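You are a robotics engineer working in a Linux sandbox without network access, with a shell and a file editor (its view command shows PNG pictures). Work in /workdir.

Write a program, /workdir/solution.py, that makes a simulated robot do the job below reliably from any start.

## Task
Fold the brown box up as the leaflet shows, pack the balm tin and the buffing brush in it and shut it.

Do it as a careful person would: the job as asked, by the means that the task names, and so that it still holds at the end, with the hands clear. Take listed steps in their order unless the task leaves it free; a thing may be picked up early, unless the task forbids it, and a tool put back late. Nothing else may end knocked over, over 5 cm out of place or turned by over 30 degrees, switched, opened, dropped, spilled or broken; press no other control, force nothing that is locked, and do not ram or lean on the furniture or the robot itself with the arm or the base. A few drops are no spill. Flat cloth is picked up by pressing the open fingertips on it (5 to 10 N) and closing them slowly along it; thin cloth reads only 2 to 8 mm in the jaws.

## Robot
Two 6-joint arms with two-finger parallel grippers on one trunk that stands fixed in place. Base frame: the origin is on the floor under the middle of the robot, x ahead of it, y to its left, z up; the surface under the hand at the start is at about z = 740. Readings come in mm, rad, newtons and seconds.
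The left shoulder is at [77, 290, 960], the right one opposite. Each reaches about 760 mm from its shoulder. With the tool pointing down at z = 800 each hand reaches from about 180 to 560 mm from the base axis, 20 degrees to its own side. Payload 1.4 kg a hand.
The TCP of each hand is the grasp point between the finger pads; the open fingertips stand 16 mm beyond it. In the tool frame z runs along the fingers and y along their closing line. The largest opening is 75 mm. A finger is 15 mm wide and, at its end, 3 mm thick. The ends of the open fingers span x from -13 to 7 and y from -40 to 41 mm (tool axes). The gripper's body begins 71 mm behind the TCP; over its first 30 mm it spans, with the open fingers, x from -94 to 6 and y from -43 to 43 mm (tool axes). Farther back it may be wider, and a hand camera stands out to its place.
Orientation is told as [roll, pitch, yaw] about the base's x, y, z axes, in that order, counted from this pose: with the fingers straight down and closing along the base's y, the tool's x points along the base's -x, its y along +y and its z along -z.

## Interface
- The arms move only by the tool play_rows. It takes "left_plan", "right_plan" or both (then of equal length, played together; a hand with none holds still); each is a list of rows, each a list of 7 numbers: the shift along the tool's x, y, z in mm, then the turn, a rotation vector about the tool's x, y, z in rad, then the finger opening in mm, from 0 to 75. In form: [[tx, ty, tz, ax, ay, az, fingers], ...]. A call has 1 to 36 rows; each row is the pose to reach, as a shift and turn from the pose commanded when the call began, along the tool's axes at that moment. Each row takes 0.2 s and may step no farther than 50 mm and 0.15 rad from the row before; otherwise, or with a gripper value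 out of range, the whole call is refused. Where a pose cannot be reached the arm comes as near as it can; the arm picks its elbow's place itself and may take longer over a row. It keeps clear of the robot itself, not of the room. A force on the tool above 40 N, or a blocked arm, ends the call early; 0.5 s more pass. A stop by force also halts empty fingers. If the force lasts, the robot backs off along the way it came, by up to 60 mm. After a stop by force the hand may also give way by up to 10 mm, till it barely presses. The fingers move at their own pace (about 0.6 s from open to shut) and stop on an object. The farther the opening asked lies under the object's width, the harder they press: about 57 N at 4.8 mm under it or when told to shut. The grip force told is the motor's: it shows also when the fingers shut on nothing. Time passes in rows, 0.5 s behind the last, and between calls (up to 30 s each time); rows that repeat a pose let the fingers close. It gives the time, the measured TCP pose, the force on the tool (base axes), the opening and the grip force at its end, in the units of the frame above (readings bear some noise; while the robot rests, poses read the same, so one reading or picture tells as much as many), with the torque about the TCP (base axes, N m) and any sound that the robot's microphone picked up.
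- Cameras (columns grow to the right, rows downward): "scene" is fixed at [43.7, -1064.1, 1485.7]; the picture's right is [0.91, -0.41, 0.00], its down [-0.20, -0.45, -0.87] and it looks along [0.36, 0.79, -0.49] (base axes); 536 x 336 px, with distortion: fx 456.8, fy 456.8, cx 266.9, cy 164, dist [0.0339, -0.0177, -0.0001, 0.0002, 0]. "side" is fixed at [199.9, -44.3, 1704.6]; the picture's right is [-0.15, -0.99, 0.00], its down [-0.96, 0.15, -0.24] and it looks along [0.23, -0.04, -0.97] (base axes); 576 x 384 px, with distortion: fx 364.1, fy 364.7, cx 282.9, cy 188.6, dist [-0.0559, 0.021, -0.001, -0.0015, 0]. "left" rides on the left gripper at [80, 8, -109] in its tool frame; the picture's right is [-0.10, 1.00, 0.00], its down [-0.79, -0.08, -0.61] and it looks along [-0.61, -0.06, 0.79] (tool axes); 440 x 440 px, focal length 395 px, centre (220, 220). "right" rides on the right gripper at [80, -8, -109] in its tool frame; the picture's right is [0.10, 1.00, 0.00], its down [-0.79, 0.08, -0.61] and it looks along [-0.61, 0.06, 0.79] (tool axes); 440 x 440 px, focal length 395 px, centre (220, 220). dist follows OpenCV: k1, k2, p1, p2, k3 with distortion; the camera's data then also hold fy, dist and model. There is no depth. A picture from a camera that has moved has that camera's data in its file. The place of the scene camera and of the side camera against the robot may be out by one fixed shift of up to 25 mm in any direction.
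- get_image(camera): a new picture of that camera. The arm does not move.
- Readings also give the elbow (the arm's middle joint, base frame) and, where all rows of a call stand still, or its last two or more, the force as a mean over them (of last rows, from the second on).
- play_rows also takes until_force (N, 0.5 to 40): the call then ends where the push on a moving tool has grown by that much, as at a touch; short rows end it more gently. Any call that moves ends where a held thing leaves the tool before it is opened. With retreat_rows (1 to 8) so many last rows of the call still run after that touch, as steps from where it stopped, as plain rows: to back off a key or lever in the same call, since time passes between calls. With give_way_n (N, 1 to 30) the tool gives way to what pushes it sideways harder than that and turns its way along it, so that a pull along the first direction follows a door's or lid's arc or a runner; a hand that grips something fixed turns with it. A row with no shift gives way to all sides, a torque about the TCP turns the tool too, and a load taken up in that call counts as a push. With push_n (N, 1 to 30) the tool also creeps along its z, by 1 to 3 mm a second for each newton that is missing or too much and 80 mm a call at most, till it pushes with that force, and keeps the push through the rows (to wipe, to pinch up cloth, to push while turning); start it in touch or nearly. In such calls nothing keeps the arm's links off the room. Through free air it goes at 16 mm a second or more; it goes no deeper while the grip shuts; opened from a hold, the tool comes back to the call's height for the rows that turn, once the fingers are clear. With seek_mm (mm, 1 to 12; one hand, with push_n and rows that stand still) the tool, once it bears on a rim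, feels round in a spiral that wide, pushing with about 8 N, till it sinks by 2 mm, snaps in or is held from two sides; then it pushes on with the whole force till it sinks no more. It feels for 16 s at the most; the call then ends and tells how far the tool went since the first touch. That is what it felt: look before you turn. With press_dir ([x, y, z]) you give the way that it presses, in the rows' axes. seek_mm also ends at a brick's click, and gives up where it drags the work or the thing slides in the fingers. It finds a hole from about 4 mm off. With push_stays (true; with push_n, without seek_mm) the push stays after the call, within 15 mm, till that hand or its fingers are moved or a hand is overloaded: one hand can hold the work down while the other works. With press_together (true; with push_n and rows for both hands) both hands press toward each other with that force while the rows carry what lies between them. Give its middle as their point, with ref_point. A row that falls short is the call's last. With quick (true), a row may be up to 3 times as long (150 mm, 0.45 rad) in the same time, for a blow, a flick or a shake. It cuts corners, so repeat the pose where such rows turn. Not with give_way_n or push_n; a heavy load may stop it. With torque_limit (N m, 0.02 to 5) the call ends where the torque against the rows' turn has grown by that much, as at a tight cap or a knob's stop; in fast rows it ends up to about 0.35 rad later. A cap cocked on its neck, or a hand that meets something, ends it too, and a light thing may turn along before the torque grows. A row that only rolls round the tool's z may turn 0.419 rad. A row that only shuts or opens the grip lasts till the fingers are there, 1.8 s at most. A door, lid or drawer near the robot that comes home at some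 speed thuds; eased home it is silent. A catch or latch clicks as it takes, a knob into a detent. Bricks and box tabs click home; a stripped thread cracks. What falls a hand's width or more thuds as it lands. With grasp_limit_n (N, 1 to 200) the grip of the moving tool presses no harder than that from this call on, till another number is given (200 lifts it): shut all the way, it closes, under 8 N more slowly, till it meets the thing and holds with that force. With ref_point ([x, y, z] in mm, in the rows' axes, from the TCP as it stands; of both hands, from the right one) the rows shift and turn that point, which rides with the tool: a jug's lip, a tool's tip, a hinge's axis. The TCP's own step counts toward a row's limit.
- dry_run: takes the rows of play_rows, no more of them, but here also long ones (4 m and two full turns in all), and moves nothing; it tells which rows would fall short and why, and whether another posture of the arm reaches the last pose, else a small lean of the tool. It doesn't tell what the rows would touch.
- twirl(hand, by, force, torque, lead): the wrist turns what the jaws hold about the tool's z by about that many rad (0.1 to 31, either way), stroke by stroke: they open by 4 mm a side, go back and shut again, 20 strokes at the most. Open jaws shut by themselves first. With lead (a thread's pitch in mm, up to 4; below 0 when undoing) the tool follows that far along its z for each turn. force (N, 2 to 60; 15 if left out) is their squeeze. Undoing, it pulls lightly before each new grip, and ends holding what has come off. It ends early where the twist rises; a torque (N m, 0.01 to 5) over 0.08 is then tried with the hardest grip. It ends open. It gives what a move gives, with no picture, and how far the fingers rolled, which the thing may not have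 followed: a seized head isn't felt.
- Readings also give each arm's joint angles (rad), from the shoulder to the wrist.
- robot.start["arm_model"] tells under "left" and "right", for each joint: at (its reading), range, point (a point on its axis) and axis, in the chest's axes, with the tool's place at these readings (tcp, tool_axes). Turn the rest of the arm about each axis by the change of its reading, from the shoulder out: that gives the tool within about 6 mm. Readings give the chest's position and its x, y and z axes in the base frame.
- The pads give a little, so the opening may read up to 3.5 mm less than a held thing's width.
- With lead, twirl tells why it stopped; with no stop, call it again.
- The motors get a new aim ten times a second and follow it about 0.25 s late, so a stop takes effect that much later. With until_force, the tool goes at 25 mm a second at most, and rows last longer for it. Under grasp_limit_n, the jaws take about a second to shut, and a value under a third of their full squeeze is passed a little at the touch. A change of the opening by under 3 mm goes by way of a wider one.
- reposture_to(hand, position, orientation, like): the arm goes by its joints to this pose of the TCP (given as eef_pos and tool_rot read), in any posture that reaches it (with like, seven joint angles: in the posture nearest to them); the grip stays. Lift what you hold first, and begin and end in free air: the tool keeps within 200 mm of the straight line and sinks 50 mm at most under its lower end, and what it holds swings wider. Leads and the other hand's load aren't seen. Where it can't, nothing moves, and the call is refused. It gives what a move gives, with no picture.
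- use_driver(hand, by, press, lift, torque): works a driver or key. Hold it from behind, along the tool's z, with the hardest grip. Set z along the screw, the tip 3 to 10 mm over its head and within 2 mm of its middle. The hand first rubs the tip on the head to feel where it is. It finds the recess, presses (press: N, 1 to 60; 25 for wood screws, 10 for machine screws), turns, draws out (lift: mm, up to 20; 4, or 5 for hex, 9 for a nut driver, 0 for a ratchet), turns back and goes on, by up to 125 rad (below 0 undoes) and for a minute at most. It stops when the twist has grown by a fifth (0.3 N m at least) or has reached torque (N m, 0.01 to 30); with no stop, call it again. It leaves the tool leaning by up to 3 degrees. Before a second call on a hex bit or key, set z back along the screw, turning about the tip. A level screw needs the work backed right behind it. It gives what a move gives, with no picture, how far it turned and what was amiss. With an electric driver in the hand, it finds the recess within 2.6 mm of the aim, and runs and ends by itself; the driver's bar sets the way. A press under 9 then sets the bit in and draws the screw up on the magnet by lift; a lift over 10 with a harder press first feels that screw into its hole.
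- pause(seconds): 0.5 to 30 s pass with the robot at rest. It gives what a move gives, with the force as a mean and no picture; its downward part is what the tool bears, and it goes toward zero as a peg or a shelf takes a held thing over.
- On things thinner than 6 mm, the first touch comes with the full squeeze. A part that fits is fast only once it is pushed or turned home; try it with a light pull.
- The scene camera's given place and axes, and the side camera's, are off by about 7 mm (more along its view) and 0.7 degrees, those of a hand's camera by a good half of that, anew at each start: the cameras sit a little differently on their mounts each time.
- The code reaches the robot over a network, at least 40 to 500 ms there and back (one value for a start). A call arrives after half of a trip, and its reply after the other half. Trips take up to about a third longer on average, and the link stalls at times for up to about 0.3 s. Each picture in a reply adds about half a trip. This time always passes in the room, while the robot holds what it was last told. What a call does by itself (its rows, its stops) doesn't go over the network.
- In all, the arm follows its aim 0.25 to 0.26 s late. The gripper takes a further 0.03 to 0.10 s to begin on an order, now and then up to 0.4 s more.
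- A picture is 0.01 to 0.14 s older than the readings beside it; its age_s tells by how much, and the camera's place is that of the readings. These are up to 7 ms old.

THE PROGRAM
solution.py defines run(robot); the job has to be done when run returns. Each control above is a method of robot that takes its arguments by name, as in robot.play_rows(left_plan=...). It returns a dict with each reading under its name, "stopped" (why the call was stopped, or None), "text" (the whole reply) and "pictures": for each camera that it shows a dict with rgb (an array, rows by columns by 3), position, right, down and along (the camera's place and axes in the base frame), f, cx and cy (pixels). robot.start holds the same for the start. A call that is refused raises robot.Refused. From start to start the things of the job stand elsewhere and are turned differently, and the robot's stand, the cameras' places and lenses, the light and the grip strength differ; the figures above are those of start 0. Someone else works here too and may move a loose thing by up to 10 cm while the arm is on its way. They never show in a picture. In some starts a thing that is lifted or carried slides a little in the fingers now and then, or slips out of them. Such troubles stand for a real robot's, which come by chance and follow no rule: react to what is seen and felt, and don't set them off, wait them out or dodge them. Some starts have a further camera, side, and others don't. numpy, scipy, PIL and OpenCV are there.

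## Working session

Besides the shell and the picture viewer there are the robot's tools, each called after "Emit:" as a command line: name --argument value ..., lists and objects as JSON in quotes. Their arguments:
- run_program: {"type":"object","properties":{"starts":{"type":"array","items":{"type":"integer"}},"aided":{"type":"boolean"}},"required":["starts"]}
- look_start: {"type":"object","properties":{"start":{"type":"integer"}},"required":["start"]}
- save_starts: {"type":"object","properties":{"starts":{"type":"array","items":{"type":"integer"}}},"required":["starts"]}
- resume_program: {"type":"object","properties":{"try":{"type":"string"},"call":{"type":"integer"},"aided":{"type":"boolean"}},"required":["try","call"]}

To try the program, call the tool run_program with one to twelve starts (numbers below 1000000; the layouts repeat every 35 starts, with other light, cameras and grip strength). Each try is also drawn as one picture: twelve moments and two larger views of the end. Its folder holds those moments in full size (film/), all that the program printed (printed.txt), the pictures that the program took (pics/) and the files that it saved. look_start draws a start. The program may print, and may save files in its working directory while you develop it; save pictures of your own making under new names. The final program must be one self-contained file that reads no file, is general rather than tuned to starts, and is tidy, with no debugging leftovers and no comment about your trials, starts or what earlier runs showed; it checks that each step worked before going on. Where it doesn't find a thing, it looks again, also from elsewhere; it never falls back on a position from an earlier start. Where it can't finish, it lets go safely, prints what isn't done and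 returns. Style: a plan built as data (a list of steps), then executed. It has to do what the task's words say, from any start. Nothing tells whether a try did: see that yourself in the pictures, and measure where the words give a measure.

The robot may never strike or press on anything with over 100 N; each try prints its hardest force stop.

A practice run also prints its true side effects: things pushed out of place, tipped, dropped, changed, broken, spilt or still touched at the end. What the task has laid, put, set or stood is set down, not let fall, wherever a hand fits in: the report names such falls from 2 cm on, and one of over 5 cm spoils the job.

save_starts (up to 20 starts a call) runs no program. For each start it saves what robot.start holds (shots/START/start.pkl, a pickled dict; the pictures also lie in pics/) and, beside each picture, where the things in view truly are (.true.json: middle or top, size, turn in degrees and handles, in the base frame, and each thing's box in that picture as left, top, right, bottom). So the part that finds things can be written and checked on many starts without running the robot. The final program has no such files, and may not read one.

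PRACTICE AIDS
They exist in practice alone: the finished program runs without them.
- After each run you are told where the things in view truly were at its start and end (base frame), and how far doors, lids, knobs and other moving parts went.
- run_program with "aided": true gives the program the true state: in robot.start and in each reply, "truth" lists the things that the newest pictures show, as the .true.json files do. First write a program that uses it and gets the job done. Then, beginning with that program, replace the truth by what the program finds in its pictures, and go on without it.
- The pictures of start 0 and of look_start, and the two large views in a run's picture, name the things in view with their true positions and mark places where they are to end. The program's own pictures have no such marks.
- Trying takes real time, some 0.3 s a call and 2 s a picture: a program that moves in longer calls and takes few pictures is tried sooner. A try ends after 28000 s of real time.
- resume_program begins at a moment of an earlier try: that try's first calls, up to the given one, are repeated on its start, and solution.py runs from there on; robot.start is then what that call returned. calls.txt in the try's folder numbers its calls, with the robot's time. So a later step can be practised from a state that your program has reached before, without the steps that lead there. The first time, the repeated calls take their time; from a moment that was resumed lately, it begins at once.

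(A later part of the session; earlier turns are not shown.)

```bash
cd /workdir; cat src/d_arm.py src/e_moves.py
```

```text
# ---------------------------------------------------------------- moving the arms


class Way:
    """A waypoint of the fingers' ends: place, tool axes, opening, and the force they are to exert at an offset."""

    def __init__(self, tip, axes, gap, force=0 * UP, offset=0 * UP):
        self.tip, self.axes, self.gap, self.force, self.offset = tip, axes, gap, force, offset

    def moved(self, shift=0 * UP, gap=None, force=0 * UP):
        return Way(self.tip + shift, self.axes, self.gap if gap is None else gap, force, self.offset)

    def back(self, distance, gap=None):
        return self.moved(-distance * self.axes[:, 2], gap)

    def on(self, thing):
        """From a thing's axes into the world's."""
        axes = thing.axes
        return Way(thing.to_world(self.tip), axes @ self.axes, self.gap, axes @ self.force, axes @ self.offset)

    def seen_from(self, thing):
        return Way(thing.to_own(self.tip), thing.axes.T @ self.axes, self.gap)

    def balls(self, hand):
        balls = tool_balls(hand, self.gap)
        return self.tip + (balls[:, :3] - TIP) @ self.axes.T, balls[:, 3]


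def subdivided(start, rows, step):
    """Rows of (TCP, axes, opening), with more put in so that none is longer than step mm."""
    tcp, axes = start
    fine = []
    for goal, goal_axes, gap in rows:
        spin = turn_vector(goal_axes @ axes.T)
        count = int(max(norm(goal - tcp) / step, norm(spin) / .14)) + 1
        fine += [(tcp + (goal - tcp) * t, turn(spin * t) @ axes, gap) for t in np.arange(1, count + 1) / count]
        tcp, axes = goal, goal_axes
    return fine


def camera_pose(picture):
    axes = np.c_[picture['right'], picture['down'], picture['along']]
    return vec(*picture['position']), Rotation.from_matrix(axes).as_matrix()


class Arm:
    def __init__(self, link, name):
        self.link, self.name = link, name
        self.cal = CAL_MEAN.copy()
        self.aim = self.reading()
        self.aim_gap = min(self.gap, 75.)
        position, axes = camera_pose(link.reply['pictures'].get(name) or link.picture(name))
        self.mount = (position - self.aim[0]) @ self.aim[1], self.aim[1].T @ axes

    def read(self, what):
        return np.array(self.link.reply[f'{self.name}_{what}'], float)

    def reading(self):
        return self.read('eef_pos'), Rotation.from_euler('xyz', self.read('tool_rot')).as_matrix() @ HAND_DOWN

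    @property
    def gap(self):
        return float(self.read('finger_gap'))

    @property
    def force(self):
        return self.read('contact_force')

    @property
    def q(self):
        return self.nearest_posture(*self.reading())

    def nearest_posture(self, tcp, axes):
        """A pose is told more finely than the joints' angles, but only these tell the posture for sure."""
        q, told = solve(self.name, tcp, axes), self.read('joint angles')[[0, 1, 3, 4, 5, 6]]
        return q if abs(q - told).max() < .1 else told

    def now(self):
        tcp, axes = true_pose(self.name, self.cal, self.q)
        return Way(tcp + axes @ TIP, axes, self.aim_gap)

    def posture_behind(self, position, axes):
        """The joint readings that go with a camera pose as the robot tells it."""
        axes = axes @ self.mount[1].T
        return self.nearest_posture(position - axes @ self.mount[0], axes)

    def true_mount(self, cal):
        return self.mount[0] + cal[6:9], turn(cal[9:12] / 1000) @ self.mount[1]

    def true_camera(self, q, cal):
        (tcp, axes), (position, own) = true_pose(self.name, cal, q), self.true_mount(cal)
        return tcp + axes @ position, axes @ own

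    def balls(self):
        """Balls that fill the whole arm as it stands."""
        return arm_balls(self.name, true_angles(self.name, self.cal, self.q), round(self.gap))[:2]

    def posture(self, way):
        """The joint angles to ask for, so that the fingers truly get to the waypoint and exert its force."""
        goal = way.tip - way.axes @ TIP
        tcp, axes = goal, way.axes
        for _ in range(3):
            q = solve(self.name, tcp, axes)
            if joint_room(q) < -.08:
                raise Trouble(f'a place is out of the {self.name} arm\'s reach')
            true_tcp, true_axes = true_pose(self.name, self.cal, q)
            tcp, axes = tcp + goal - true_tcp, way.axes @ true_axes.T @ axes
        _, _, points, joint_axes = chain(self.name, q)
        torque = (joint_axes * np.cross(way.tip + way.offset - points, way.force)).sum(1) / 1000
        return np.clip(q + torque * (1 / STIFFNESS + FLEX), Q_LOW + .002, Q_HIGH - .002)

    def play(self, rows, carrying=False, **options):
        """Runs rows of (TCP, axes, opening). Card that slips from between the fingers ends them only when carrying."""
        slips = 0
        while rows:
            rows = subdivided(self.aim, rows, 46.)
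            part = rows[:36]
            tcp, axes = self.aim
            plan = [[*(axes.T @ (p - tcp)), *turn_vector(axes.T @ r), gap] for p, r, gap in part]
            reply = self.link.call('play_rows', **{self.name + '_plan': np.array(plan, float).tolist()}, **options)
            self.aim, self.aim_gap = part[-1][:2], part[-1][2]
            slipped = re.search(r'row (\d+).*held thing left', reply['stopped'] or '')
            short = re.search('.*short by.*', reply['text'])
            if reply['stopped'] or short and norm(self.reading()[0] - self.aim[0]) > 25:
                self.aim, self.aim_gap = self.reading(), min(self.gap, 75.)
                slips += 1
                if carrying or not slipped or slips > 15:
                    raise Trouble(f'the {self.name} arm stopped ({reply["stopped"] or short[0]})')
            rows = rows[int(slipped[1]) - 1 if slipped else 36:]

    def follow(self, ways, step=30., **options):
        """Goes straight from waypoint to waypoint, by at most step mm a row."""
        rows = [(*chain(self.name, self.posture(way))[:2], way.gap) for way in ways]
        self.play(subdivided(self.aim, rows, step), **options)

    def track(self, ways, step=8., most=10.):
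        """Goes from waypoint to waypoint, and makes up at each for what friction or a load left the hand short."""
        extra = 0 * UP
        for way in ways:
            self.follow([way.moved(extra, force=way.force)] * 2, step)
            extra = np.clip(extra + way.tip - self.now().tip, -most, most)

    def swing(self, postures, gap, **options):
        """Goes from posture to posture by the joints."""
        rows = []
        for a, b in zip(postures, postures[1:]):
            for count in range(1, 200):
                tcp, axes = chain(self.name, np.linspace(a, b, count + 1))[:2]
                spin = turn_vector(axes[1:] @ np.swapaxes(axes[:-1], 1, 2))
                if norm(np.diff(tcp, axis=0)).max() < 42 and norm(spin).max() < .135:
                    break
            rows += [(p, r, gap) for p, r in zip(tcp[1:], axes[1:])]
        self.play(rows, **options)

    def grip(self, gap, rows=3, **options):
        self.play([(*self.aim, gap)] * rows, **options)

    def settle(self):
        """In free air: counts further moves from where the hand has got to."""
        self.aim = self.reading()

    def downward(self, force):
        """The options of a call that keeps pressing straight down. The arm's give makes it aim a little askew."""
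        _, _, points, joint_axes = chain(self.name, self.q)
        levers = np.cross(joint_axes, self.now().tip - points)
        give = unit(-(levers[:, 2] / STIFFNESS) @ levers)
        return dict(push_n=-force * give[2], press_dir=(self.aim[1].T @ give).tolist())

    def hover(self, way, step=10., **options):
        """In free air: gets to a waypoint, and creeps on while friction leaves the hand aside of it."""
        for _ in range(4):
            self.follow([way] * 2, step, **options)
            self.settle()
            if norm((self.now().tip - way.tip) * vec(1, 1, .6)) < 2.5:
                break

    def land(self, way, force):
        """Sets the fingers down from just above, and presses."""
        self.hover(way.moved(8 * UP))
        self.follow([way.moved(3 * UP), way.moved(force=-UP * 3), way.moved(force=-UP * force * .5)])
        self.grip(way.gap, 8, **self.downward(force))

    def unload(self):
        """Stays in place, but stops pressing on whatever the hand bears on."""
        self.settle()
        if norm(self.force) > 9:
            way = self.now()
            self.follow([way.moved(force=self.force * part) for part in (.3, .6, .85)], step=10)
            self.settle()

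    def rise(self, height):
        """Takes the hand up from whatever it bears on: straight, as far as the joints allow."""
        self.unload()
        way = self.now()
        ways = [way.moved(part * UP) for part in np.arange(height, 0, -12)[::-1]]
        ways = list(itertools.takewhile(lambda up: joint_room(solve_tip(self.name, up.tip, up.axes)) > 0, ways))
        self.follow(ways, step=13)
        self.settle()
        rest = height - 12 * len(ways)
        for out in (0, -30, -60, 30) if rest > 0 else ():
            if joint_room(raised(self.q, rest, out)) > -.01:
                self.swing([self.q, raised(self.q, rest, out)], way.gap)
                self.settle()
                break


class Link:
    """The robot, its latest reply, and the number of clicks heard."""

    def __init__(self, robot):
        self.robot, self.reply = robot, robot.start
        self.clicks = 0

    def call(self, control, **arguments):
        try:
            self.reply = getattr(self.robot, control)(**arguments)
        except self.robot.Refused as refusal:
            raise Trouble(f'{control} was refused: {refusal}') from None
        self.clicks += sum(line.count('click') for line in self.reply['text'].splitlines() if 'heard' in line)
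        return self.reply

    def wait(self, seconds):
        self.call('pause', seconds=seconds)

    def picture(self, camera):
        return self.robot.get_image(camera=camera)['pictures'][camera]


# ---------------------------------------------------------------- how the fingers meet the card

PITCHES = (0, 12, -12, 25, -25, 38, -38)
FLIPS = (1, -1)
LID_HELD = 57.          # degrees: the wings are in the box by then, and the flap still well above it
SLOPES = (35, 46, 57)   # degrees, of a hand that takes a low panel; a flatter one would meet the table


def rest_after(angle):
    """Where a crease springs back to, once it has been held at this angle for some seconds."""
    return .63 * angle - 5


def lowest_corner(axes, gap):
    """Height of the lowest corner of the fingers' ends above their middle."""
    return -5.2 * abs(axes[2, 0]) - (gap / 2 + 3) * abs(axes[2, 1])


def leaning(degrees, azimuth):
    """The rotation that leans an upright hand so far."""
    return turn(about(2, np.radians(azimuth)) @ EY * np.radians(degrees))


def across_box(pitch, flip, tilt=0.):
    """Fingers that close along the box's y, pitched along the creases and tilted to point towards the lid."""
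    return about(0, np.radians(tilt)) @ about(1, np.radians(pitch)) @ tool_axes(-UP, flip * EY)


class Pinch:
    """One finger stands on the card beside the crease; the other squeezes the panel's edge and rolls it up."""

    def __init__(self, name, pitch, flip, along):
        panel = PANELS[name]
        extra = 3.4 if name == 'inner wall' else 0.
        self.out, self.length = panel.outward, panel.length + extra
        self.hinge = panel.hinge - extra * self.out + along * panel.along
        self.level = turn(self.out * np.radians(pitch)) @ tool_axes(-UP, flip * self.out)
        self.roll_axis = panel.along
        self.top = 60. if extra else 52.

    def way(self, anchor, gap, roll, opening):
        """The inner finger stands so far inside the crease, and the closing line rises by roll."""
        spin = turn(self.roll_axis * np.radians(roll))
        half = spin @ self.out * gap / 2
        foot = self.hinge - anchor * self.out + UP * (CARD / 2 - lowest_corner(self.level, 0))
        return Way(foot + half + 3 * UP * max(0., cos_sin(roll)[1]), spin @ self.level, opening, offset=-half)

    def start(self, angle):
        """Open, with the outer finger just beyond the panel's edge."""
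        way = self.way(75 - self.length * cos_sin(angle)[0] - 7, 75, -2.6, 75)
        way.offset = 0 * UP
        return way

    def rolled(self, anchor, angle, begun_at=0.):
        c, s = cos_sin(angle)
        out, up = self.length * c + 1.5 * s + anchor, self.length * s - 1.5 * c - 1.5
        depth = max(0., self.length * cos_sin(begun_at)[1] - 2)
        gap = np.sqrt(max(out ** 2 + up ** 2 - depth ** 2, 1.))
        return self.way(anchor, gap, np.degrees(np.arctan2(up, out) - np.arctan2(depth, gap)), 0)


class Grip:
    """The fingers take a panel by its free edge. On a low panel they come in steeper, with one finger along the
    table, and turn the panel into line as they shut."""

    DEPTH = 14.

    def __init__(self, box, name, pitch, flip, along=0., slope=0.):
        self.name, self.panel, self.edge, self.slope = name, PANELS[name], PANELS[name].outward, slope
        self.level = about(2, np.radians(pitch)) @ tool_axes(-self.edge, flip * UP)
        self.depth = self.DEPTH
        if slope:
            axes = turn(self.panel.along * np.radians(slope)) @ self.level
            under = self.panel.length * cos_sin(box.bend(name))[1] + lowest_corner(axes, 0) - 1
            self.depth = min(under / cos_sin(slope)[1], self.DEPTH + 2)
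        self.spot = self.panel.hinge + (self.panel.length - self.depth) * self.edge + along * self.panel.along
        self.cost = (abs(pitch) * .006 + abs(along) * .004 + max(slope - SLOPES[0], 0) * .012
                     + max(self.DEPTH - 2 - self.depth, 0) * .05)

    def way(self, box, angle=None, gap=0., off=1.5):
        """On the panel, or so far off its edge, with the panel as it is or at the angle."""
        box = box if angle is None else box.bent(creases(self.name, angle))
        rotation, shift = box.folds()[self.name]
        return Way(rotation @ (self.spot + off * self.edge) + shift, rotation @ self.level, gap)

    def lowest(self, box):
        return max(self.slope, box.bend(self.name)) if self.slope else box.bend(self.name)

    def wedged(self, box, angle, spare=0.):
        """With the panel at this angle: the lower finger at its edge, and the upper one so far from touching it."""
        low, high = (box.bent(creases(self.name, a)) for a in (angle, self.lowest(box)))
        edge = self.spot + self.depth * self.edge
        skew = self.depth * np.tan(np.radians(self.lowest(box) - angle)) + spare
        shift = low.point(self.name, edge) - high.point(self.name, edge) + high.folds()[self.name][0][:, 2] * skew / 2
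        return self.way(high).moved(shift, CARD + skew)

    def open_ways(self, box):
        """Before the edge, close to it, and astride the panel."""
        low = self.lowest(box) > box.bend(self.name)
        if low:
            astride = self.wedged(box, box.bend(self.name), 18.)
            astride = astride.moved(self.edge * 6 / cos_sin(self.slope)[1], round(astride.gap))
        else:
            astride = self.way(box, gap=26., off=0.)
        return [astride.back(40), astride.back(self.depth / 2 + 2 + 15 * (not low)), astride]

    def closing_ways(self, box):
        """From astride the panel until the fingers are shut on it."""
        angle, shut = box.bend(self.name), self.way(box, self.lowest(box))
        if self.lowest(box) == angle:
            return [shut] * 4
        ways = [self.open_ways(box)[-1], self.wedged(box, angle, 8.), self.wedged(box, angle), shut]
        return blended(ways)[1:] + [shut] * 3


def edge_grips(box, name, pitches, alongs):
    slopes = [0] + [slope for slope in SLOPES if slope > box.bend(name) + 1]
    return [Grip(box, name, *how) for how in itertools.product(pitches, FLIPS, alongs, slopes[-len(SLOPES):])]


class EarGrip(Grip):
    """The fingers come down on an ear's upper edge."""

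    def __init__(self, box, name, pitch, flip):
        super().__init__(box, name, pitch, flip)
        self.edge = PANELS[self.panel.parent].outward
        self.spot = self.panel.hinge + 32 * self.panel.outward + 3 * self.edge
        self.level = about(2, np.radians(pitch)) @ tool_axes(-self.edge, flip * UP)


def pressing_ways(spots, height, tilts=(0, 25, 42, 52)):
    """Shut fingers that stand on the spots, leaning and rolled every way; each with its lean in degrees."""
    for tilt in tilts:
        for azimuth, roll in itertools.product(range(0, 360, 45) if tilt else [0], range(0, 360, 90)):
            axes = leaning(tilt, azimuth) @ about(2, np.radians(roll)) @ HAND_DOWN
            for x, y in spots:
                yield Way(vec(x, y, height - lowest_corner(axes, 0)), axes, 0.), tilt


def grasps(item):
    """Ways to hold an item, in its own axes; each with its lean in degrees."""
    for tilt, flip in itertools.product((0, 15, -15, 30, -30, 42, -42, 54, -54), FLIPS[:1] if item.round else FLIPS):
        axes = across_box(tilt, flip)
        yield Way(vec(0, 0, 19) + 10 * axes[:, 2], axes, 75.), abs(tilt)


def outlook(grasp):
    """From here the hand's camera sees what the fingers are to grasp."""
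    return grasp.back(60).moved(25 * UP)


def fork(finger, axes, gap, side, force=0 * UP):
    """Fingers that close across the box, with one of them at a point and the other to this side of it in y."""
    across = axes[:, 1] * np.sign(axes[1, 1]) * side
    return Way(finger + gap / 2 * across - UP * lowest_corner(axes, -6), axes, gap, force)


def outside_of(box, name, along, reach, off=0.):
    """A point so far off the outside of a panel, and so far from its crease."""
    panel = PANELS[name]
    return box.point(name, vec(along, panel.hinge[1], -off) + reach * panel.outward)


def roll_over_ways(box, pitch, flip, along):
    """The leading finger scoops the inner wall up, unless it stands. The other then stands the front wall up from
    outside, and stays against it while the leading one carries the inner wall over and down to the floor."""
    front, bend = min(box.bend('front wall'), 85), min(box.bend('inner wall'), 120)
    if front < 30:
        ways = [fork(vec(along, y, 2), across_box(pitch, flip, 45), 0., -1) for y in (-174, -153)]
        shapes = [(12, 18, None), (32, 30, None), (54, 38, 38), (72, 44, 30), (85, 52, 12), (85, 75, 1), (85, 95, 0)]
    else:
        ways, level = [], 168 - front
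        shapes = [(front, part, 18) for part in np.linspace(min(bend, level) - 28, level, 6)]
        shapes += [(part, 168 - part, 0) for part in np.linspace(front, 85, 4)] + [(85, 100, 0)]
    for front, bend, behind in shapes + [(85, 120, 0), (85, 138, 0)]:
        top = min(.6 * bend, 85)
        shape = box.bent({'front wall': front, 'wall top': top, 'inner wall': bend - top})
        finger = outside_of(shape, 'inner wall', along, 26)
        tilt = min(45, np.interp(front + bend, (140, 160, 180, 203, 223), (45, 40, 28, 16, 8)) + (85 - front) * .8)
        c, s = cos_sin(front)
        within = (finger - PANELS['front wall'].hinge) @ vec(0, s, c) + CARD
        gap = 0. if behind is None else min(within / cos_sin(tilt + front - 90)[0] + behind, 70.)
        ways.append(fork(finger, across_box(pitch, flip, tilt), gap, -1, -UP * np.interp(bend, (60, 110), (0, 4))))
    return ways + [fork(vec(along, y, z), across_box(pitch, flip), gap, -1, -push * UP)
                   for y, z, gap, push in ((-48, 16, 27., 3), (-49, 11, 26., 3), (-61, 11, 14., 2))]


def blended(ways):
    """More waypoints between these, so that the opening changes in step with the rest; by 3 mm at the least."""
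    fine = ways[:1]
    for a, b in zip(ways, ways[1:]):
        count, spin = max(int(abs(b.gap - a.gap) / 3.2), 1), turn_vector(b.axes @ a.axes.T)
        fine += [Way(a.tip + (b.tip - a.tip) * t, turn(spin * t) @ a.axes, a.gap + (b.gap - a.gap) * t,
                     a.force + (b.force - a.force) * t) for t in np.arange(1, count + 1) / count]
    return fine


def on_front_wall(tilt, flip, along, pitch=0., gap=75.):
    """Both fingers stand on top of the double wall; the hand leans away from the lid by tilt."""
    axes = about(0, np.radians(tilt)) @ about(1, np.radians(pitch)) @ tool_axes(-UP, flip * EX)
    return Way(vec(along, -67 + tilt / 16, BOX_HEIGHT + 1 - lowest_corner(axes, gap)), axes, gap)


def lid_raising_ways(box, axes, along):
    """The leading finger lifts the lid and stands the back wall up. The other then takes over behind the wall."""
    back_now, lid_now = box.bend('back wall'), box.bend('lid')
    fingers = [outside_of(box, 'lid', along, reach, 14) for reach in (158, 112)]
    for finger in fingers:
        finger[2] = max(fingers[1][2], 4 - lowest_corner(axes, 0))
    ways = [Way(finger, axes, 0.) for finger in fingers]
    for back, lid, reach, force in ((45, 8, 112, 1), (58, 15, 92, 1), (68, 22, 68, 2), (76, 28, 50, 3)):
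        shape = box.bent({'back wall': max(back, back_now), 'lid': max(lid, lid_now)})
        ways.append(Way(outside_of(shape, 'lid', along, reach, 3), axes, 0., force * shape.folds()['lid'][0][:, 2]))
    gap = min(75., round(40 / abs(axes[2, 1])))
    reach = gap * abs(axes[1, 1]) - CARD
    holding = vec(along, 71.5 - reach, BOX_HEIGHT + reach * np.tan(np.radians(90 - LID_HELD)))
    return ways + [fork(finger, axes, opening, 1, -3 * EY) for finger, opening in (
        (vec(along, 56, 84), 0.), (vec(along, 54, 82), 75.), (vec(along, 50, 70), 75.), (holding, gap))]


def tucking_ways(box, pitch, flip, along):
    """One finger takes the lid down, while the other bends the flap in far enough to pass the front wall."""
    ways = []
    for lid, flap, reach, off, tilt, push in (
            (LID_HELD, 0, 26, 12, 0, 0), (LID_HELD + 1, 0, 26, 2, 0, 0), (61, 92, 26, 0, 14, 2),
            (65, 112, 26, 0, 24, 4), (70, 122, 26, 0, 28, 4), (75, 121, 24, 0, 26, 4), (80, 114, 17, 0, 20, 4),
            (83, 106, 13, 0, 14, 4), (83, 106, 13, 0, 14, 4)):
        shape = box.bent({'back wall': 90, 'lid': lid, 'flap': max(flap, min(box.bend('flap'), 75))})
        finger = outside_of(shape, 'flap', along, reach, off)
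        axes = across_box(pitch, flip, tilt)
        normal = -shape.folds()['lid'][0][:, 2]
        gap = (outside_of(shape, 'lid', along, 0, off) - finger) @ normal / (flip * axes[:, 1] @ normal)
        ways.append(fork(finger, axes, min(gap, 75.), 1, push * EY - 3 * UP * (lid > 72)))
    upright = across_box(pitch, flip)
    return ([ways[0].moved(40 * UP)] + ways
            + [fork(vec(along, -34, z), upright, 52., -1, -push * UP) for z, push in ((60, 1), (BOX_HEIGHT, 5))])
```

```bash
cd /workdir; sed -n '/def map_bench/,$p' src/i2_look.py; sed -n '1,/def bend/p' src/i3_job.py
```

```text
    def map_bench(self, views):
        things = [self.box.to_world(self.box.cloud())]
        self.bench = map_room(views, things)
        self.find_items(views)
        self.bench = map_room(views, things + [item.to_world(item.cloud()) for item in self.loose_items()])
        self.mapped = True

    # ------------------------------------------------------------ keeping track

    def find_items(self, views):
        """Follows the loose items, and looks for those that are lost. An item that is hidden is left where it was."""
        for item in self.items.values():
            if not item.packed:
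                place, match = find_item(views, item, self.box, self.bench, item.place)
                if match > .62:
                    item.place = place
                    item.packed = self.box.holds(item)
                elif item.place is not None and bare_bench(views, item):
                    item.place = None

    def find_lost_items(self):
        for _ in range(3):
            if any(item.place is None for item in self.items.values()):
                self.find_items(self.search_around())
        for item in self.items.values():
            if item.place is None:
                raise Trouble(f'the {item.name} is nowhere to be seen')

    def vantages(self, arm, watched):
        """Postures for looking at the box; first those that show its place and the watched creases best."""
        postures = self.outlooks(arm, self.box.to_world(self.box.cloud()))[:40]
        room, doubts = self.room(), []
        for view in self.expected_views(arm, postures):
            fit = Fit([view], self.box, (10, 10, 5), dict.fromkeys(watched, 10.), [(1, 3)]).expect(room)
            doubts.append(np.log(fit.doubts()[:fit.own] + .3) @ np.r_[1, 1, 1, [2] * len(watched)])
        return postures[np.argsort(doubts + .3 * abs(postures - arm.q).max(1))]

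    @staticmethod
    def fitted(views, box, watched, scanned):
        """The fit of a box that lies about as given. The scanned creases may be at any angle."""
        spreads = [(1.5, 1.5) if view.camera == 'scene' else (1, 3) for view in views]
        box = Fit(views, box, (15, 15, 8), {}, spreads).run((12, 8, 5), watched).box()
        box = scan_creases(views, box, scanned, 150.)
        angles = {name: 10. if name in (*watched, *scanned) else 1.5 for name in CREASES}
        return Fit(views, box, (4, 4, 2), angles, spreads).run((8, 5, 2.5))

    def locate(self, views, watched=(), everywhere=False):
        """The best fit of the box in the views: where it was, or else wherever it has got to."""
        fits = [self.fitted(views, self.box, watched, watched)]
        if not fits[0].convincing(.06):
            boxes = [best_place(views, self.box.bent(angles), 30, 8, 10)[0] for angles in self.guesses]
            boxes = sorted(boxes, key=lambda box: -covered(views, box))[:4] + [best_place(views, self.box, 120, 32, 15)[0]]
            if everywhere:
                boxes += [best_place(views, box, 20, 8, 10)[0] for box in likely_places(views, self.box, 3)]
            fits += [self.fitted(views, box, watched, OUTER_CREASES if everywhere else watched)
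                     for box in boxes + [self.box] * everywhere]
        return max(fits, key=lambda fit: fit.merit() + 8 * (fit is fits[0]))

    def look(self, watched=()):
        """Sees where the box and the items are now, and how far the watched creases are bent."""
        arms = sorted(self.arms.values(), key=lambda arm: (arm.name in self.parked,
                                                           norm(shoulder(arm.name) - self.box.origin)))
        views = []
        for attempt, arm in enumerate([arms[0], *arms]):
            self.park(self.other(arm))
            views = views[:-1] + self.view_from(arm, self.vantages(arm, watched)) + [self.view('scene')]
            fit = self.locate(views, watched, attempt > 0)
            if fit.convincing(.15):
                break
        else:
            if not fit.convincing(.4):
                raise Trouble('the box cannot be made out any more')
        self.set_box(fit.box().relaxed())
        self.guesses = ()
        self.find_items(views)

    def glance_at_box(self, arm):
        """With the hand just before the box: sees that the box is still there, and just where."""
        views = [self.view(arm.name), self.view('scene')]
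        fit = self.locate(views)
        if fit.convincing(.25):
            shift = norm((fit.box().to_world(self.box.cloud()) - self.box.to_world(self.box.cloud()))).max()
            self.set_box(self.box.at(fit.box().place))
            if shift > 14:
                raise Trouble('the box has moved')
        return views

    def glance(self, arm):
        """Sees that the items have not come into the way, either."""
        views = self.glance_at_box(arm)
        before = {item: item.origin for item in self.loose_items()}
        self.find_items(views)
        if any(item.place is None or norm(item.origin - origin) > 20 for item, origin in before.items()):
            raise Trouble('an item has moved')

    def glance_at(self, arm, item):
        """With the hand over an item: sees that the item is still there, and just where."""
        place, match = find_item([self.view(arm.name)], item, self.box, self.bench, item.place, 40)
        if match < .6:
            raise Trouble(f'the {item.name} is not where it was')
        item.place = vec(*place[:2], item.place[2] + (0 if item.round else wrap(2 * (place[2] - item.place[2])) / 2))


# ---------------------------------------------------------------- at the box

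UPRIGHT = 86.       # degrees: a side that is gripped any more upright is pushed into the way of the lid's wings


class Job(Watcher):
    def follow(self, arm, ways, step=30., **options):
        arm.follow([way.on(self.box) for way in ways], step, **options)

    def approach(self, arm, way):
        """Goes to a waypoint just before the box, and sees from there that the box is where it was."""
        self.travel(arm, way.on(self.box))
        self.glance(arm)

    def approach_holding(self, arm, way, holding):
        """As approach, while the other hand holds the card down."""
        self.bring_both(arm, way, holding.moved(HOVER * UP))
        self.other(arm).land(holding.on(self.box), HOLD_FORCE)
        self.glance(arm)

    def close_in(self, arm, grip):
        """From before a panel's edge, grips it."""
        _, near, astride = grip.open_ways(self.box)
        self.follow(arm, [near.back(6)], step=8)
        arm.settle()
        arm.track([near.on(self.box), astride.on(self.box)], step=6, most=5)
        self.follow(arm, grip.closing_ways(self.box))
        if abs(arm.gap - CARD) > 2.1:
            raise Trouble(f'the fingers missed the {grip.name}')

    def bend(self, arm, grip, angle):
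```

```bash
cd /workdir; cat dev/tape.py; cat dev/x.py; cat dev/f1.py; cat tools/tr.py; ls runs | tail -30
```

```text
"""tape.py try from to [creases...]: the calls of a run in the box's true axes"""
import sys,glob
exec(''.join(open(f).read() for f in sorted(glob.glob('/workdir/src/*.py'))+['/workdir/dev/x.py']))
print=builtins.print
def rows(t):
    S=pickle.load(open(glob.glob(f'/workdir/runs/{t}*')[0]+'/store.pkl','rb')); out=[]
    for e in S['tape']:
        c,yaw,tilt,ang=e['box'] or ((0,0,0),0,0,{}); b=Box(vec(*c[:2],np.radians(yaw))+S['off'],ang); e['B']=b; e['tilt']=tilt; e['z']=c[2]
        for h in SIDE:
            r=e['r']; q=np.array(r[h+'_joint angles'])[[0,1,3,4,5,6]]; q2=solve(h,np.array(r[h+'_eef_pos']),Rotation.from_euler('xyz',r[h+'_tool_rot']).as_matrix()@HAND_DOWN); q=q2 if np.isfinite(q2).all() else q
            p,R=true_pose(h,S['cal'][h],q); e[h]=(b.to_own(p+R@TIP),b.axes.T@R,np.array(r[h+'_contact_force'])@b.axes,r[h+'_finger_gap'],q)
            if h+'_plan' in e['a']:
                e['hand']=h
                if 'aim' in e: e['lag']=((np.array(r[h+'_eef_pos'])+Rotation.from_euler('xyz',r[h+'_tool_rot']).as_matrix()@HAND_DOWN@TIP)-(e['aim'][0]+e['aim'][1]@TIP))@b.axes
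    return S
I=lambda v:','.join(str(int(round(x))) for x in v)
def dump(S,a,z,names,skip=('swing',)):
    h='right'; P=None; L=None
    for e in S['tape']:
        h=e.get('hand',h)
        if a<=e['n']<=z and e['who'][0] not in skip:
            b=e['B']; tip,R,F,g,q=e[h]; mv=''
            if P is not None and (norm(P.to_own(b.origin))>1.5 or abs(wrap(b.place[2]-P.place[2]))>.02): mv=f' box{I(P.to_own(b.origin)[:2])},{np.degrees(wrap(b.place[2]-P.place[2])):.0f}'
            if mv or P is None: P=b
            if L!=e['log'] and L is not None: print(*[l[:90] for l in S['log'][L:e['log']] if not l.startswith(' ')],sep='|')
            L=e['log']
            print(e['n'],h[0].upper(),e['who'][0][:6],I(tip),'F'+I(F),f'g{g:.0f}',('lag'+I(e['lag'])) if 'lag' in e else '','a'+I([b.angles[n] for n in names])+mv,f'tilt{e["tilt"]}' if e['tilt'] else '','STOP' if e['r']['stopped'] else '','click' if 'click' in e['r']['text'] else '')
def crease_names(a): return [n for k in a for n in ORDER if ''.join(w[0] for w in n.split())==k]
if __name__=='__main__': dump(rows(sys.argv[1]),int(sys.argv[2]),int(sys.argv[3]),crease_names(sys.argv[4:]))
import pickle, builtins, traceback, time, inspect, zlib, base64
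np.set_printoptions(precision=2,suppress=True,linewidth=200)
_LOG=[]
def print(*a): _LOG.append(re.sub(r' \(the readings.*|: the force on the tool passed its limit|stopped in |\(\w+ hand\)','',' '.join(str(x) for x in a)))
TN={n:'brown box '+{'flap':'lid flap','right wing':'right lid wing','left wing':'left lid wing'}.get(n,n) for n in PANELS if n!='base' and 'tab' not in n}
ORDER=['right side','left side','right front ear','left front ear','right back ear','left back ear','front wall','wall top','inner wall','back wall','lid','right wing','left wing','flap']
ITEMS={'tin':'balm tin','brush':'buffing brush'}
def known(*a): return Box((0,0,0),dict(zip(ORDER,a)))
def show(box): return f'{box.place[:2].round(0)} {round(np.degrees(wrap(box.place[2])))} '+' '.join(str(round(box.angles[n]))+(' |' if i in(1,5,8,10) else '') for i,n in enumerate(ORDER))
def _traced(cls):
    old=cls.run
    def run(self,job,arm,*a):
        print(self.title.replace('the ','').replace(' off table',''),arm.name[0].upper(),'%.1f/%.1f'%(_C[0].score,_C[0].value) if _C else ''); return old(self,job,arm,*a)
    cls.run=run
_C=[]
for _c in Step.__subclasses__(): _traced(_c)
_bc=best_choices
def best_choices(teams,room,places,tries=2):
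    r=_bc(teams,room,places,tries)
    if tries==8: _C[:]=[r[0]] if not _C or _C[0].value<r[0].value or getattr(_C[0],'t',0)!=len(_LOG) else _C; _C[0].t=len(_LOG)
    return r
_fl=Routes.first_leg
def _first_leg(s,goal):
    h,m,p=_fl(s,goal); print('slide',h.name,getattr(m,'name','press')+str(getattr(m,'slope','') or ''),'to',p[-1,:2].round(0),round(np.degrees(wrap(p[-1,2]))),'goal',s.places[goal,:2].round(0),round(np.degrees(wrap(s.places[goal,2]))),'cost',round(s.costs[goal]),'of',len(s.places)); return h,m,p
Routes.first_leg=_first_leg
_sa=Job.set_aside
def _set_aside(s,item,arm,grasp,place): print('set the',item.name,arm.name,item.place[:2].round(),'to',place[:2].round()); _sa(s,item,arm,grasp,place)
Job.set_aside=_set_aside
class Counting:
    def __init__(s,robot): s.robot=robot; s.start=robot.start; s.Refused=robot.Refused; s.n=0; s.shots=[]; s.truth={t['name']:t for t in robot.start.get('truth',[])}; s.last=robot.start; s.fresh=set(s.truth); s.tape=[]; s.job=None
    def __getattr__(s,k):
        def f(**a):
            r=getattr(s.robot,k)(**a); s.n+=1
            if k!='get_image': s.last=r; s.fresh=set()
            T={t['name']:t for t in r.get('truth',[])}; s.truth.update(T); s.fresh|=set(T)
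            if k=='get_image': s.shots.append((a['camera'],s.n,{q:v for q,v in s.last.items() if q not in('pictures','truth','arm_model')},r.get('truth')))
            else:
                b=s.truth.get('brown box'); fr=inspect.currentframe().f_back; who=[]
                while fr and len(who)<9: who.append(fr.f_code.co_name); fr=fr.f_back
                s.tape.append(dict(n=s.n,k=k,a={q:(len(v) if 'plan' in q else v) for q,v in a.items()},r={q:v for q,v in r.items() if q not in('pictures','truth','arm_model')},who=[w for w in who if w not in('call','play','follow','main','complete','<module>','_split_play')],
                    box=b and (b['centre'],b['yaw'],b.get('tilt',0),{n:s.truth[t]['now'] for n,t in TN.items() if t in s.truth}),items={n:s.truth[t]['centre'] for n,t in ITEMS.items() if t in s.truth},log=len(_LOG)))
            return r
        return f
_play=Arm.play
SPLIT=[0]
def _split_play(s,rows,carrying=False,**o):
    rows=subdivided(s.aim,rows,46.); n=SPLIT[0] or 999
    for i in range(0,len(rows),n):
        try: _play(s,rows[i:i+n],carrying,**o)
        finally:
            if getattr(s.link.robot,'tape',None) and isinstance(s.link.robot.tape,list): s.link.robot.tape[-1]['aim']=rows[i:i+n][-1]
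Arm.play=_split_play
RESUME={}
def restore(j):
    k=min(RESUME,key=lambda t:abs(t-j.link.reply['time'])); S=pickle.loads(zlib.decompress(base64.b64decode(RESUME[k]))); j.tag=S['tag']
    for h,a in j.arms.items(): a.cal=S['cal'][h]; a.mount=S['mount'][h]
    j.scene_twist=S['twist']; j.off=S['off']; j.bench=Room(*S['room']); j.mapped=True; j.box=Box(*S['box'][1:]); j.link.clicks=S['clicks']; j.parked=S['parked']
    for n,(_,p,k) in S['items'].items(): j.items[n].place,j.items[n].packed=p,k
    if j.link.robot.truth: j.set_box(j.true_box())
    print('resumed',j.tag,show(j.box))
Link.calls=property(lambda s:s.robot.n)
class X(Job):
    FIX=False
    def __init__(s,robot): super().__init__(robot); s.t0=time.process_time(); s.off=0*UP; s.records=[]
    def true_box(s):
        r=s.link.robot; T=r.truth; b=s.box.bent({n:T[k]['now'] for n,k in TN.items() if k in r.fresh})
        return b.at(vec(*T['brown box']['centre'][:2],np.radians(T['brown box']['yaw']))+s.off) if 'brown box' in r.fresh else b
    def errors(s,small=False):
        t=s.true_box(); d=t.to_own(s.box.origin)[:2]; dy=np.degrees(wrap(s.box.place[2]-t.place[2])); e={n:round(s.box.angles[n]-t.angles[n]) for n in ORDER if abs(s.box.angles[n]-t.angles[n])>4.5}
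        o=f'd{d.round().astype(int)}{dy:+.0f}' if norm(d)>2.5 or abs(dy)>1.3 else ''
        if e and not small: o+=' '+' '.join(f'{"".join(w[0] for w in n.split())}{v:+d}' for n,v in e.items())
        T=s.link.robot.truth
        if T.get('brown box',{}).get('tilt'): o+=f' tilt{T["brown box"]["tilt"]}'
        for n,k in ITEMS.items():
            it=s.items[n]
            if k in s.link.robot.fresh and not small and (it.place is None or norm(it.place[:2]-s.off[:2]-T[k]['centre'][:2])>8): o+=f' {n} {None if it.place is None else (it.place[:2]-T[k]["centre"][:2]).round()}'
        return t,o,norm(d)>8 or abs(dy)>4 or any(abs(v)>12 for v in e.values())
    def survey(s):
        super().survey()
        if 'brown box' in s.link.robot.truth:
            b=s.link.robot.truth['brown box']; s.off=s.box.place-vec(*b['centre'][:2],np.radians(b['yaw'])); s.off[2]=wrap(s.off[2]); print('survey off',s.off*vec(1,1,57.3),s.errors()[1],'calls',s.link.calls)
    def record(s,kind,watched,f):
        rec=dict(kind=kind,watched=watched,box=s.box,items=copy.deepcopy(s.items),first=len(s.link.robot.shots),parked=set(s.parked),call=s.link.calls); s.records.append(rec)
        try: f()
        finally: rec.update(last=len(s.link.robot.shots),got=s.box,after=(s.link.calls,s.link.reply['time'],copy.deepcopy(_plain(s.items)),set(s.parked),s.link.clicks),true=s.true_box() if s.link.robot.truth else None)
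    def look(s,watched=()):
        s.record('look',watched,lambda:Job.look(s,watched)); o=''
        if s.link.robot.truth:
            t,o,bad=s.errors()
            if bad and s.FIX: o+=' FIXED'; s.set_box(t)
        r=s.records[-1]; print(f' #{len(s.records)-1} c{s.link.calls}',show(s.box),'ck%d'%s.link.clicks if s.link.clicks else '','x%d'%((r['last']-r['first'])//2) if r['last']-r['first']>2 else '','!'+o if o else '')
    def glance(s,arm):
        s.record('glance',(),lambda:Job.glance(s,arm))
        if s.link.robot.truth:
            t,o,bad=s.errors(True)
            if o: print(f'   glance #{len(s.records)-1}',o)
    def note(s,l,arm=None,*names):
        b=s.true_box(); o=f'{l} t{s.link.reply["time"]:.0f}'
        if arm: o+=f' tip {b.to_own(arm.now().tip).round(0)} F {(arm.force@b.axes).round(0)} g {arm.gap}'
        print(o,[round(b.angles[k]) for n in names for k in creases(n,0)],s.link.clicks)
def _plain(x):
    if isinstance(x,Box): return ('box',x.place,x.angles)
    if isinstance(x,Item): return ('item',x.place,x.packed)
    if isinstance(x,dict): return {k:_plain(v) for k,v in x.items()}
    if isinstance(x,list): return [_plain(v) for v in x]
    return x
def run(robot):
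    j=X(Counting(robot)); j.store={}
    try: main(j,j.arms['left'],j.arms['right'])
    except Exception as e: print(repr(e),[(f.name,f.lineno) for f in traceback.extract_tb(e.__traceback__)],[l for l in j.link.reply['text'].split('\n') if 'short' in l]); builtins.print('ERR')
    j.store.update(tape=j.link.robot.tape,log=_LOG,shots=j.link.robot.shots,records=_plain(j.records),start={k:v for k,v in robot.start.items() if k!='pictures'},cal={h:a.cal for h,a in j.arms.items()},mount={h:a.mount for h,a in j.arms.items()},twist=j.scene_twist,off=j.off,room=j.bench and (j.bench.top,j.bench.low,j.bench.tall))
    print('end t',j.link.reply['time'],'cpu',round(time.process_time()-j.t0))
    open('log.txt','w').write('\n'.join(_LOG)); pickle.dump(j.store,open('store.pkl','wb'))
def quick(j):
    """stored survey; the truth stands in for the pictures"""
    r=j.link.reply; k=min(RESUME,key=lambda t:abs(t-sum(r['left_eef_pos'])-3*sum(r['right_eef_pos']))); S=pickle.loads(zlib.decompress(base64.b64decode(RESUME[k])))
    for h,a in j.arms.items(): a.cal=S['cal'][h]; a.mount=S['mount'][h]
    j.scene_twist=S['twist']; j.off=S['off']; j.bench=Room(*S['room']); j.mapped=True; j.box=Box((0,0,0)); blind(j); j.glance(None); print('survey stored',S['tag'])
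def blind(j):
    def glance(arm):
        T=j.link.robot.truth; b=Box(vec(*T['brown box']['centre'][:2],np.radians(T['brown box']['yaw']))+j.off,{n:T[k]['now'] for n,k in TN.items() if k in T})
        old=j.box; j.box=b if arm is None else old.at(b.place)
        for n,k in ITEMS.items():
            if k in T: j.items[n].place=vec(*T[k]['centre'][:2],np.radians(T[k]['yaw']))+j.off
    def look(watched=()):
        j.link.wait(.5); glance(None); j.box=j.box.relaxed(); print(f' c{j.link.calls}',show(j.box),'ck%d'%j.link.clicks if j.link.clicks else '')
        j.records.append(dict(kind='look',call=j.link.calls-1,got=j.box,items=copy.deepcopy(j.items),parked=set(j.parked),after=(j.link.calls,j.link.reply['time'],copy.deepcopy(_plain(j.items)),set(j.parked),j.link.clicks)))
    j.glance=glance; j.look=look; j.glance_at=lambda arm,item:None; j.glance_at_box=lambda arm:glance(arm) if not j.carried else None
def main(j,L,R):
    j.survey()
    for title,chains in PLAN: j.complete(chains)
    j.withdraw()
"""troubles and repeated steps of a run"""
import sys,glob,re,collections
for d in sorted(glob.glob(f'/workdir/runs/{sys.argv[1]}*')):
    try: L=open(d+'/log.txt').read().split('\n')
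    except OSError: continue
    c='0'; out=[]; steps=collections.Counter()
    for l in L:
        m=re.match(r' (?:#\d+ )?c(\d+)',l)
        if m: c=m[1]
        m=re.match(r'(lift|fold|roll|press|raise|pack|shut|slide|set) ?([a-z ]*)',l)
        if m: steps[m[1]+(' '+''.join(w[0] for w in m[2].split()) if m[1] in('lift','fold','pack') else '')]+=1
        if l.startswith(('While','On the','Trouble')) or 'Error' in l:
            l=re.sub(r'While about to (\w+) the (.*?)( off the table| over| home)?: ',lambda m:m[1]+' '+''.join(w[0] for w in m[2].split())+':',l)
            l=re.sub(r'the (\w)\w+ arm stopped \(',lambda m:m[1].upper()+' ',l); l=re.sub(r'\w+ hand out of reach.*?\(row \d+: the arm |the |row \d+ at ','',l); out.append(f'c{c} '+l[:70].rstrip('.'))
    print(d.split('start')[1],'|',' '.join(f'{k}×{v}' for k,v in steps.items() if v>1),'|','; '.join(out))
081_start5
081_start7
082_start0
083_start3
084_start3
085_start0
086_start35
086_start36
086_start37
086_start39
086_start41
086_start44
086_start46
086_start50
086_start55
086_start61
086_start65
086_start67
087_start100
087_start102
087_start38
087_start40
087_start42
087_start43
087_start53
087_start60
087_start64
087_start68
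087_start74
087_start85
```

```bash
cd /workdir; export OMP_NUM_THREADS=1 OPENBLAS_NUM_THREADS=1; python3 tools/tr.py 087 | cut -c1-700; python3 dev/tape.py 087_start40 60 125 rs ls
```

```text
100 | lift rs×2 lift ls×4 set×3 slide×10 lift iw×3 lift lw×2 fold lw×2 lift f×2 | c87 lift ls:R row 1  at 40 N; c101 lift ls:R row 1  at 40 N; c131 lift ls:fingers missed tin; c554 fold lw:fingers missed left wing
102 |  | c0 Trouble("L would meet robot's body; short by 22.0 mm and 0.07 rad))") 
38 | lift rs×2 slide×4 lift iw×3 roll×3 lift lw×2 lift rw×3 fold lw×3 set×7 | c429 lift lw:R can't take that pose from this posture; short by 0.0 mm and ; c502 fold lw:fingers missed left wing; c514 fold lw:fingers missed left wing; c526 fold rw:fingers missed right wing; c585 fold rw:fingers missed brush; c597 fold rw:brush is not where it was; c604 fold rw:brush is not where it was; c611 fold rw:brush is not where it was; c618 fold rw:brush is not where it was; c643 Trouble('there is no place on table from which to fold right wing') [(
40 | lift rs×7 lift ls×2 slide×9 lift rw×10 lift f×2 | c0 lift rs:R row 1  at 40 N; c69 lift rs:R row 1  at 40 N; c83 lift rs:R row 1  at 40 N; c111 lift rs:R row 1  at 40 N; c124 lift rs:R row 1  at 40 N; c419 lift rw:R row 1  at 40 N; c433 lift rw:R row 1  at 40 N; c447 lift rw:R row 1  at 40 N; c461 lift rw:R row 1  at 40 N; c475 lift rw:R row 1  at 40 N; c488 lift rw:R row 1  at 40 N; c514 lift rw:R row 1  at 40 N; c541 lift rw:R row 1  at 40 N; c553 lift rw:R row 20  at 41 N; c568 lift rw:R row 1  at 46 N; c628 lift f:R row 1  at 40 N
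42 | lift ls×2 lift rs×4 slide×10 roll×3 lift rw×2 lift f×2 | c88 lift rs:R row 15  at 42 N; c104 lift rs:R row 16  at 42 N; c120 lift rs:R row 16  at 41 N; c339 roll fw:hands would be in each other's way; c343 roll fw:hands would be in each other's way; c447 fold rw:an item has moved
43 | fold ls×2 slide×8 roll×2 lift lw×2 set×2 lift f×4 raise×2 | c87 fold ls:fingers missed left side; c487 lift f:an item has moved; c495 lift f:an item has moved; c564 raise latbw:an item has moved; c604 pack t:brush does not get down
53 |  | c0 Trouble('flat box is nowhere to be seen') [('run', 2792), ('main', 281
60 | lift rs×2 lift ls×5 slide×5 lift iw×2 roll×3 lift lw×3 lift rw×2 fold rw×2 set×3 | c87 lift ls:R row 21  at 40 N; c393 roll fw:R row 2  at 40 N; c517 lift lw:R row 1  at 45 N; c561 fold rw:fingers missed right wing; c572 fold rw:fingers missed right wing; c653 Trouble('there is no place on table from which to fold right wing') [(
64 | lift ls×3 lift rs×2 slide×15 lift iw×8 roll×2 lift f×2 | c0 lift ls:R row 21  at 40 N; c500 roll fw:fingers did not get down beside wall; c500 While letting go, L row 1  at 46 N; c679 lift f:R row 17  at 41 N; c693 lift f:R row 16  at 40 N
68 | lift ls×2 lift rs×9 set×2 slide×8 lift iw×3 roll×7 press×7 | c84 lift rs:R row 1  at 40 N; c96 lift rs:R row 1  at 40 N; c126 lift rs:R row 1  at 40 N; c138 lift rs:R row 1  at 40 N; c217 lift rs:R row 1  at 40 N; c246 lift rs:R row 1  at 40 N; c497 roll fw:L would meet other arm; short by 4.0 mm and 0.0 rad)); c497 While letting go, L would meet other arm; short by 12.0 mm and 0.0 rad; c530 roll fw:L would meet other arm; short by 24.0 mm and 0.017 rad)); c530 While letting go, L would meet other arm; short by 14.0 mm and 0.0 rad; c641 roll fw:L would meet other arm; short by 21.0 mm and 0.017 rad));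 c641 While letting go, L would meet other arm; short by 20.0 mm and 0.0 rad; c675 roll
74 |  | c0 Trouble("L can't take that pose from this posture; short by 40.0 mm an
85 | lift ls×2 slide×11 lift iw×2 roll×2 | c624 Trouble('there is no place on table from which to pack brush') [('run'
60 R hover 105,-2,8 F-3,-1,-2 g75 lag0,-1,-1 a0,0   
61 R land 108,-1,0 F-2,-2,16 g75 lag-6,6,5 a0,0   
62 R grip 111,-1,-1 F-3,-1,24 g75 lag-3,5,4 a0,0   
63 R grip 106,-3,1 F1,-1,6 g64 lag-3,6,6 a0,0 box4,1,1  STOP 
While about to lift the right side off the table: the right arm stopped (row 1  at 40 N
64 R grip 111,-3,1 F2,-1,9 g75 lag3,0,0 a0,0 box-2,0,0   
65 R unload 111,-3,2 F1,0,1 g75 lag-2,-2,-2 a0,0   
66 R rise 110,-3,70 F0,-1,-2 g75 lag-2,0,-2 a0,0   
lift right side R 0.8/0.6
73 R hover 104,21,12 F0,1,2 g75 lag-2,3,1 a0,0   
74 R hover 104,20,12 F2,1,2 g75 lag-2,2,1 a0,0   
75 R hover 104,18,10 F0,1,2 g75 lag-2,0,0 a0,0   
76 R land 112,18,1 F2,-3,20 g75 lag-2,9,8 a0,0   
77 R grip 114,18,0 F-3,-3,25 g75 lag1,9,6 a0,0   
78 R grip 105,21,3 F2,-2,7 g62 lag0,10,9 a0,0 box8,0,-1  STOP 
While about to lift the right side off the table: the right arm stopped (row 1  at 40 N
79 R grip 110,20,4 F0,-2,6 g75 lag2,1,1 a0,0 box-3,2,0   
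80 R rise 107,20,69 F0,0,-2 g75 lag-3,0,-4 a0,0   
lift right side R 0.7/0.7
87 R hover 97,-4,10 F2,2,2 g75 lag-7,-2,1 a0,0   
88 R hover 100,-3,8 F2,0,2 g75 lag-4,-1,-1 a0,0   
89 R hover 105,-2,9 F1,-1,1 g75 lag1,0,0 a0,0   
90 R land 110,-2,1 F5,-2,19 g75 lag-3,6,5 a0,0   
91 R grip 113,-3,-1 F-4,-1,25 g75 lag0,5,3 a0,0   
92 R grip 107,-1,1 F-1,-2,6 g67 lag-1,6,5 a0,0 box5,-1,0  STOP 
While about to lift the right side off the table: the right arm stopped (row 1  at 40 N
93 R grip 108,-1,2 F1,-1,7 g75 lag-2,1,1 a0,0 box-3,1,0   
94 R rise 107,-1,67 F-1,-1,-2 g75 lag-1,0,-4 a0,0   
lift right side R 0.8/0.6
101 R hover 104,-2,10 F2,1,2 g75 lag-1,-1,0 a0,0   
102 R land 108,0,1 F-3,-4,22 g75 lag-5,11,7 a0,0   
103 R grip 111,-1,1 F-1,-4,26 g75 lag-1,10,6 a0,0   
104 R grip 105,-1,1 F1,-6,26 g64 lag1,11,6 a0,0 box8,1,0   
105 R run 96,-5,12 F-7,1,21 g39 lag22,4,4 a14,0 box2,0,0   
106 R grip 103,-3,18 F-9,0,24 g58 lag31,4,10 a14,0 box3,-2,0   
107 R unload 100,-2,21 F1,0,7 g58 lag7,-18,-23 a14,0   
108 R rise 92,-8,41 F-1,-1,-3 g58 lag-10,-8,-20 a14,0 box-2,-1,0   
lift right side R 0.9/0.9
115 R hover 101,-3,10 F0,0,2 g75 lag-3,0,1 a14,0   
116 R hover 102,-4,9 F0,1,1 g75 lag-2,-1,-1 a14,0   
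117 R land 107,-4,1 F-1,-1,18 g75 lag-5,5,5 a14,0   
118 R grip 110,-3,-1 F-4,-1,26 g74 lag-2,5,3 a14,0   
119 R grip 105,-1,1 F0,-2,6 g67 lag-3,6,5 a14,0 box4,-1,0  STOP 
While about to lift the right side off the table: the right arm stopped (row 1  at 40 N
120 R grip 108,-2,1 F0,-1,8 g75 lag2,1,0 a14,0 box-2,1,0   
121 R rise 106,-2,69 F1,0,-2 g75 lag-2,0,-2 a14,0   
```

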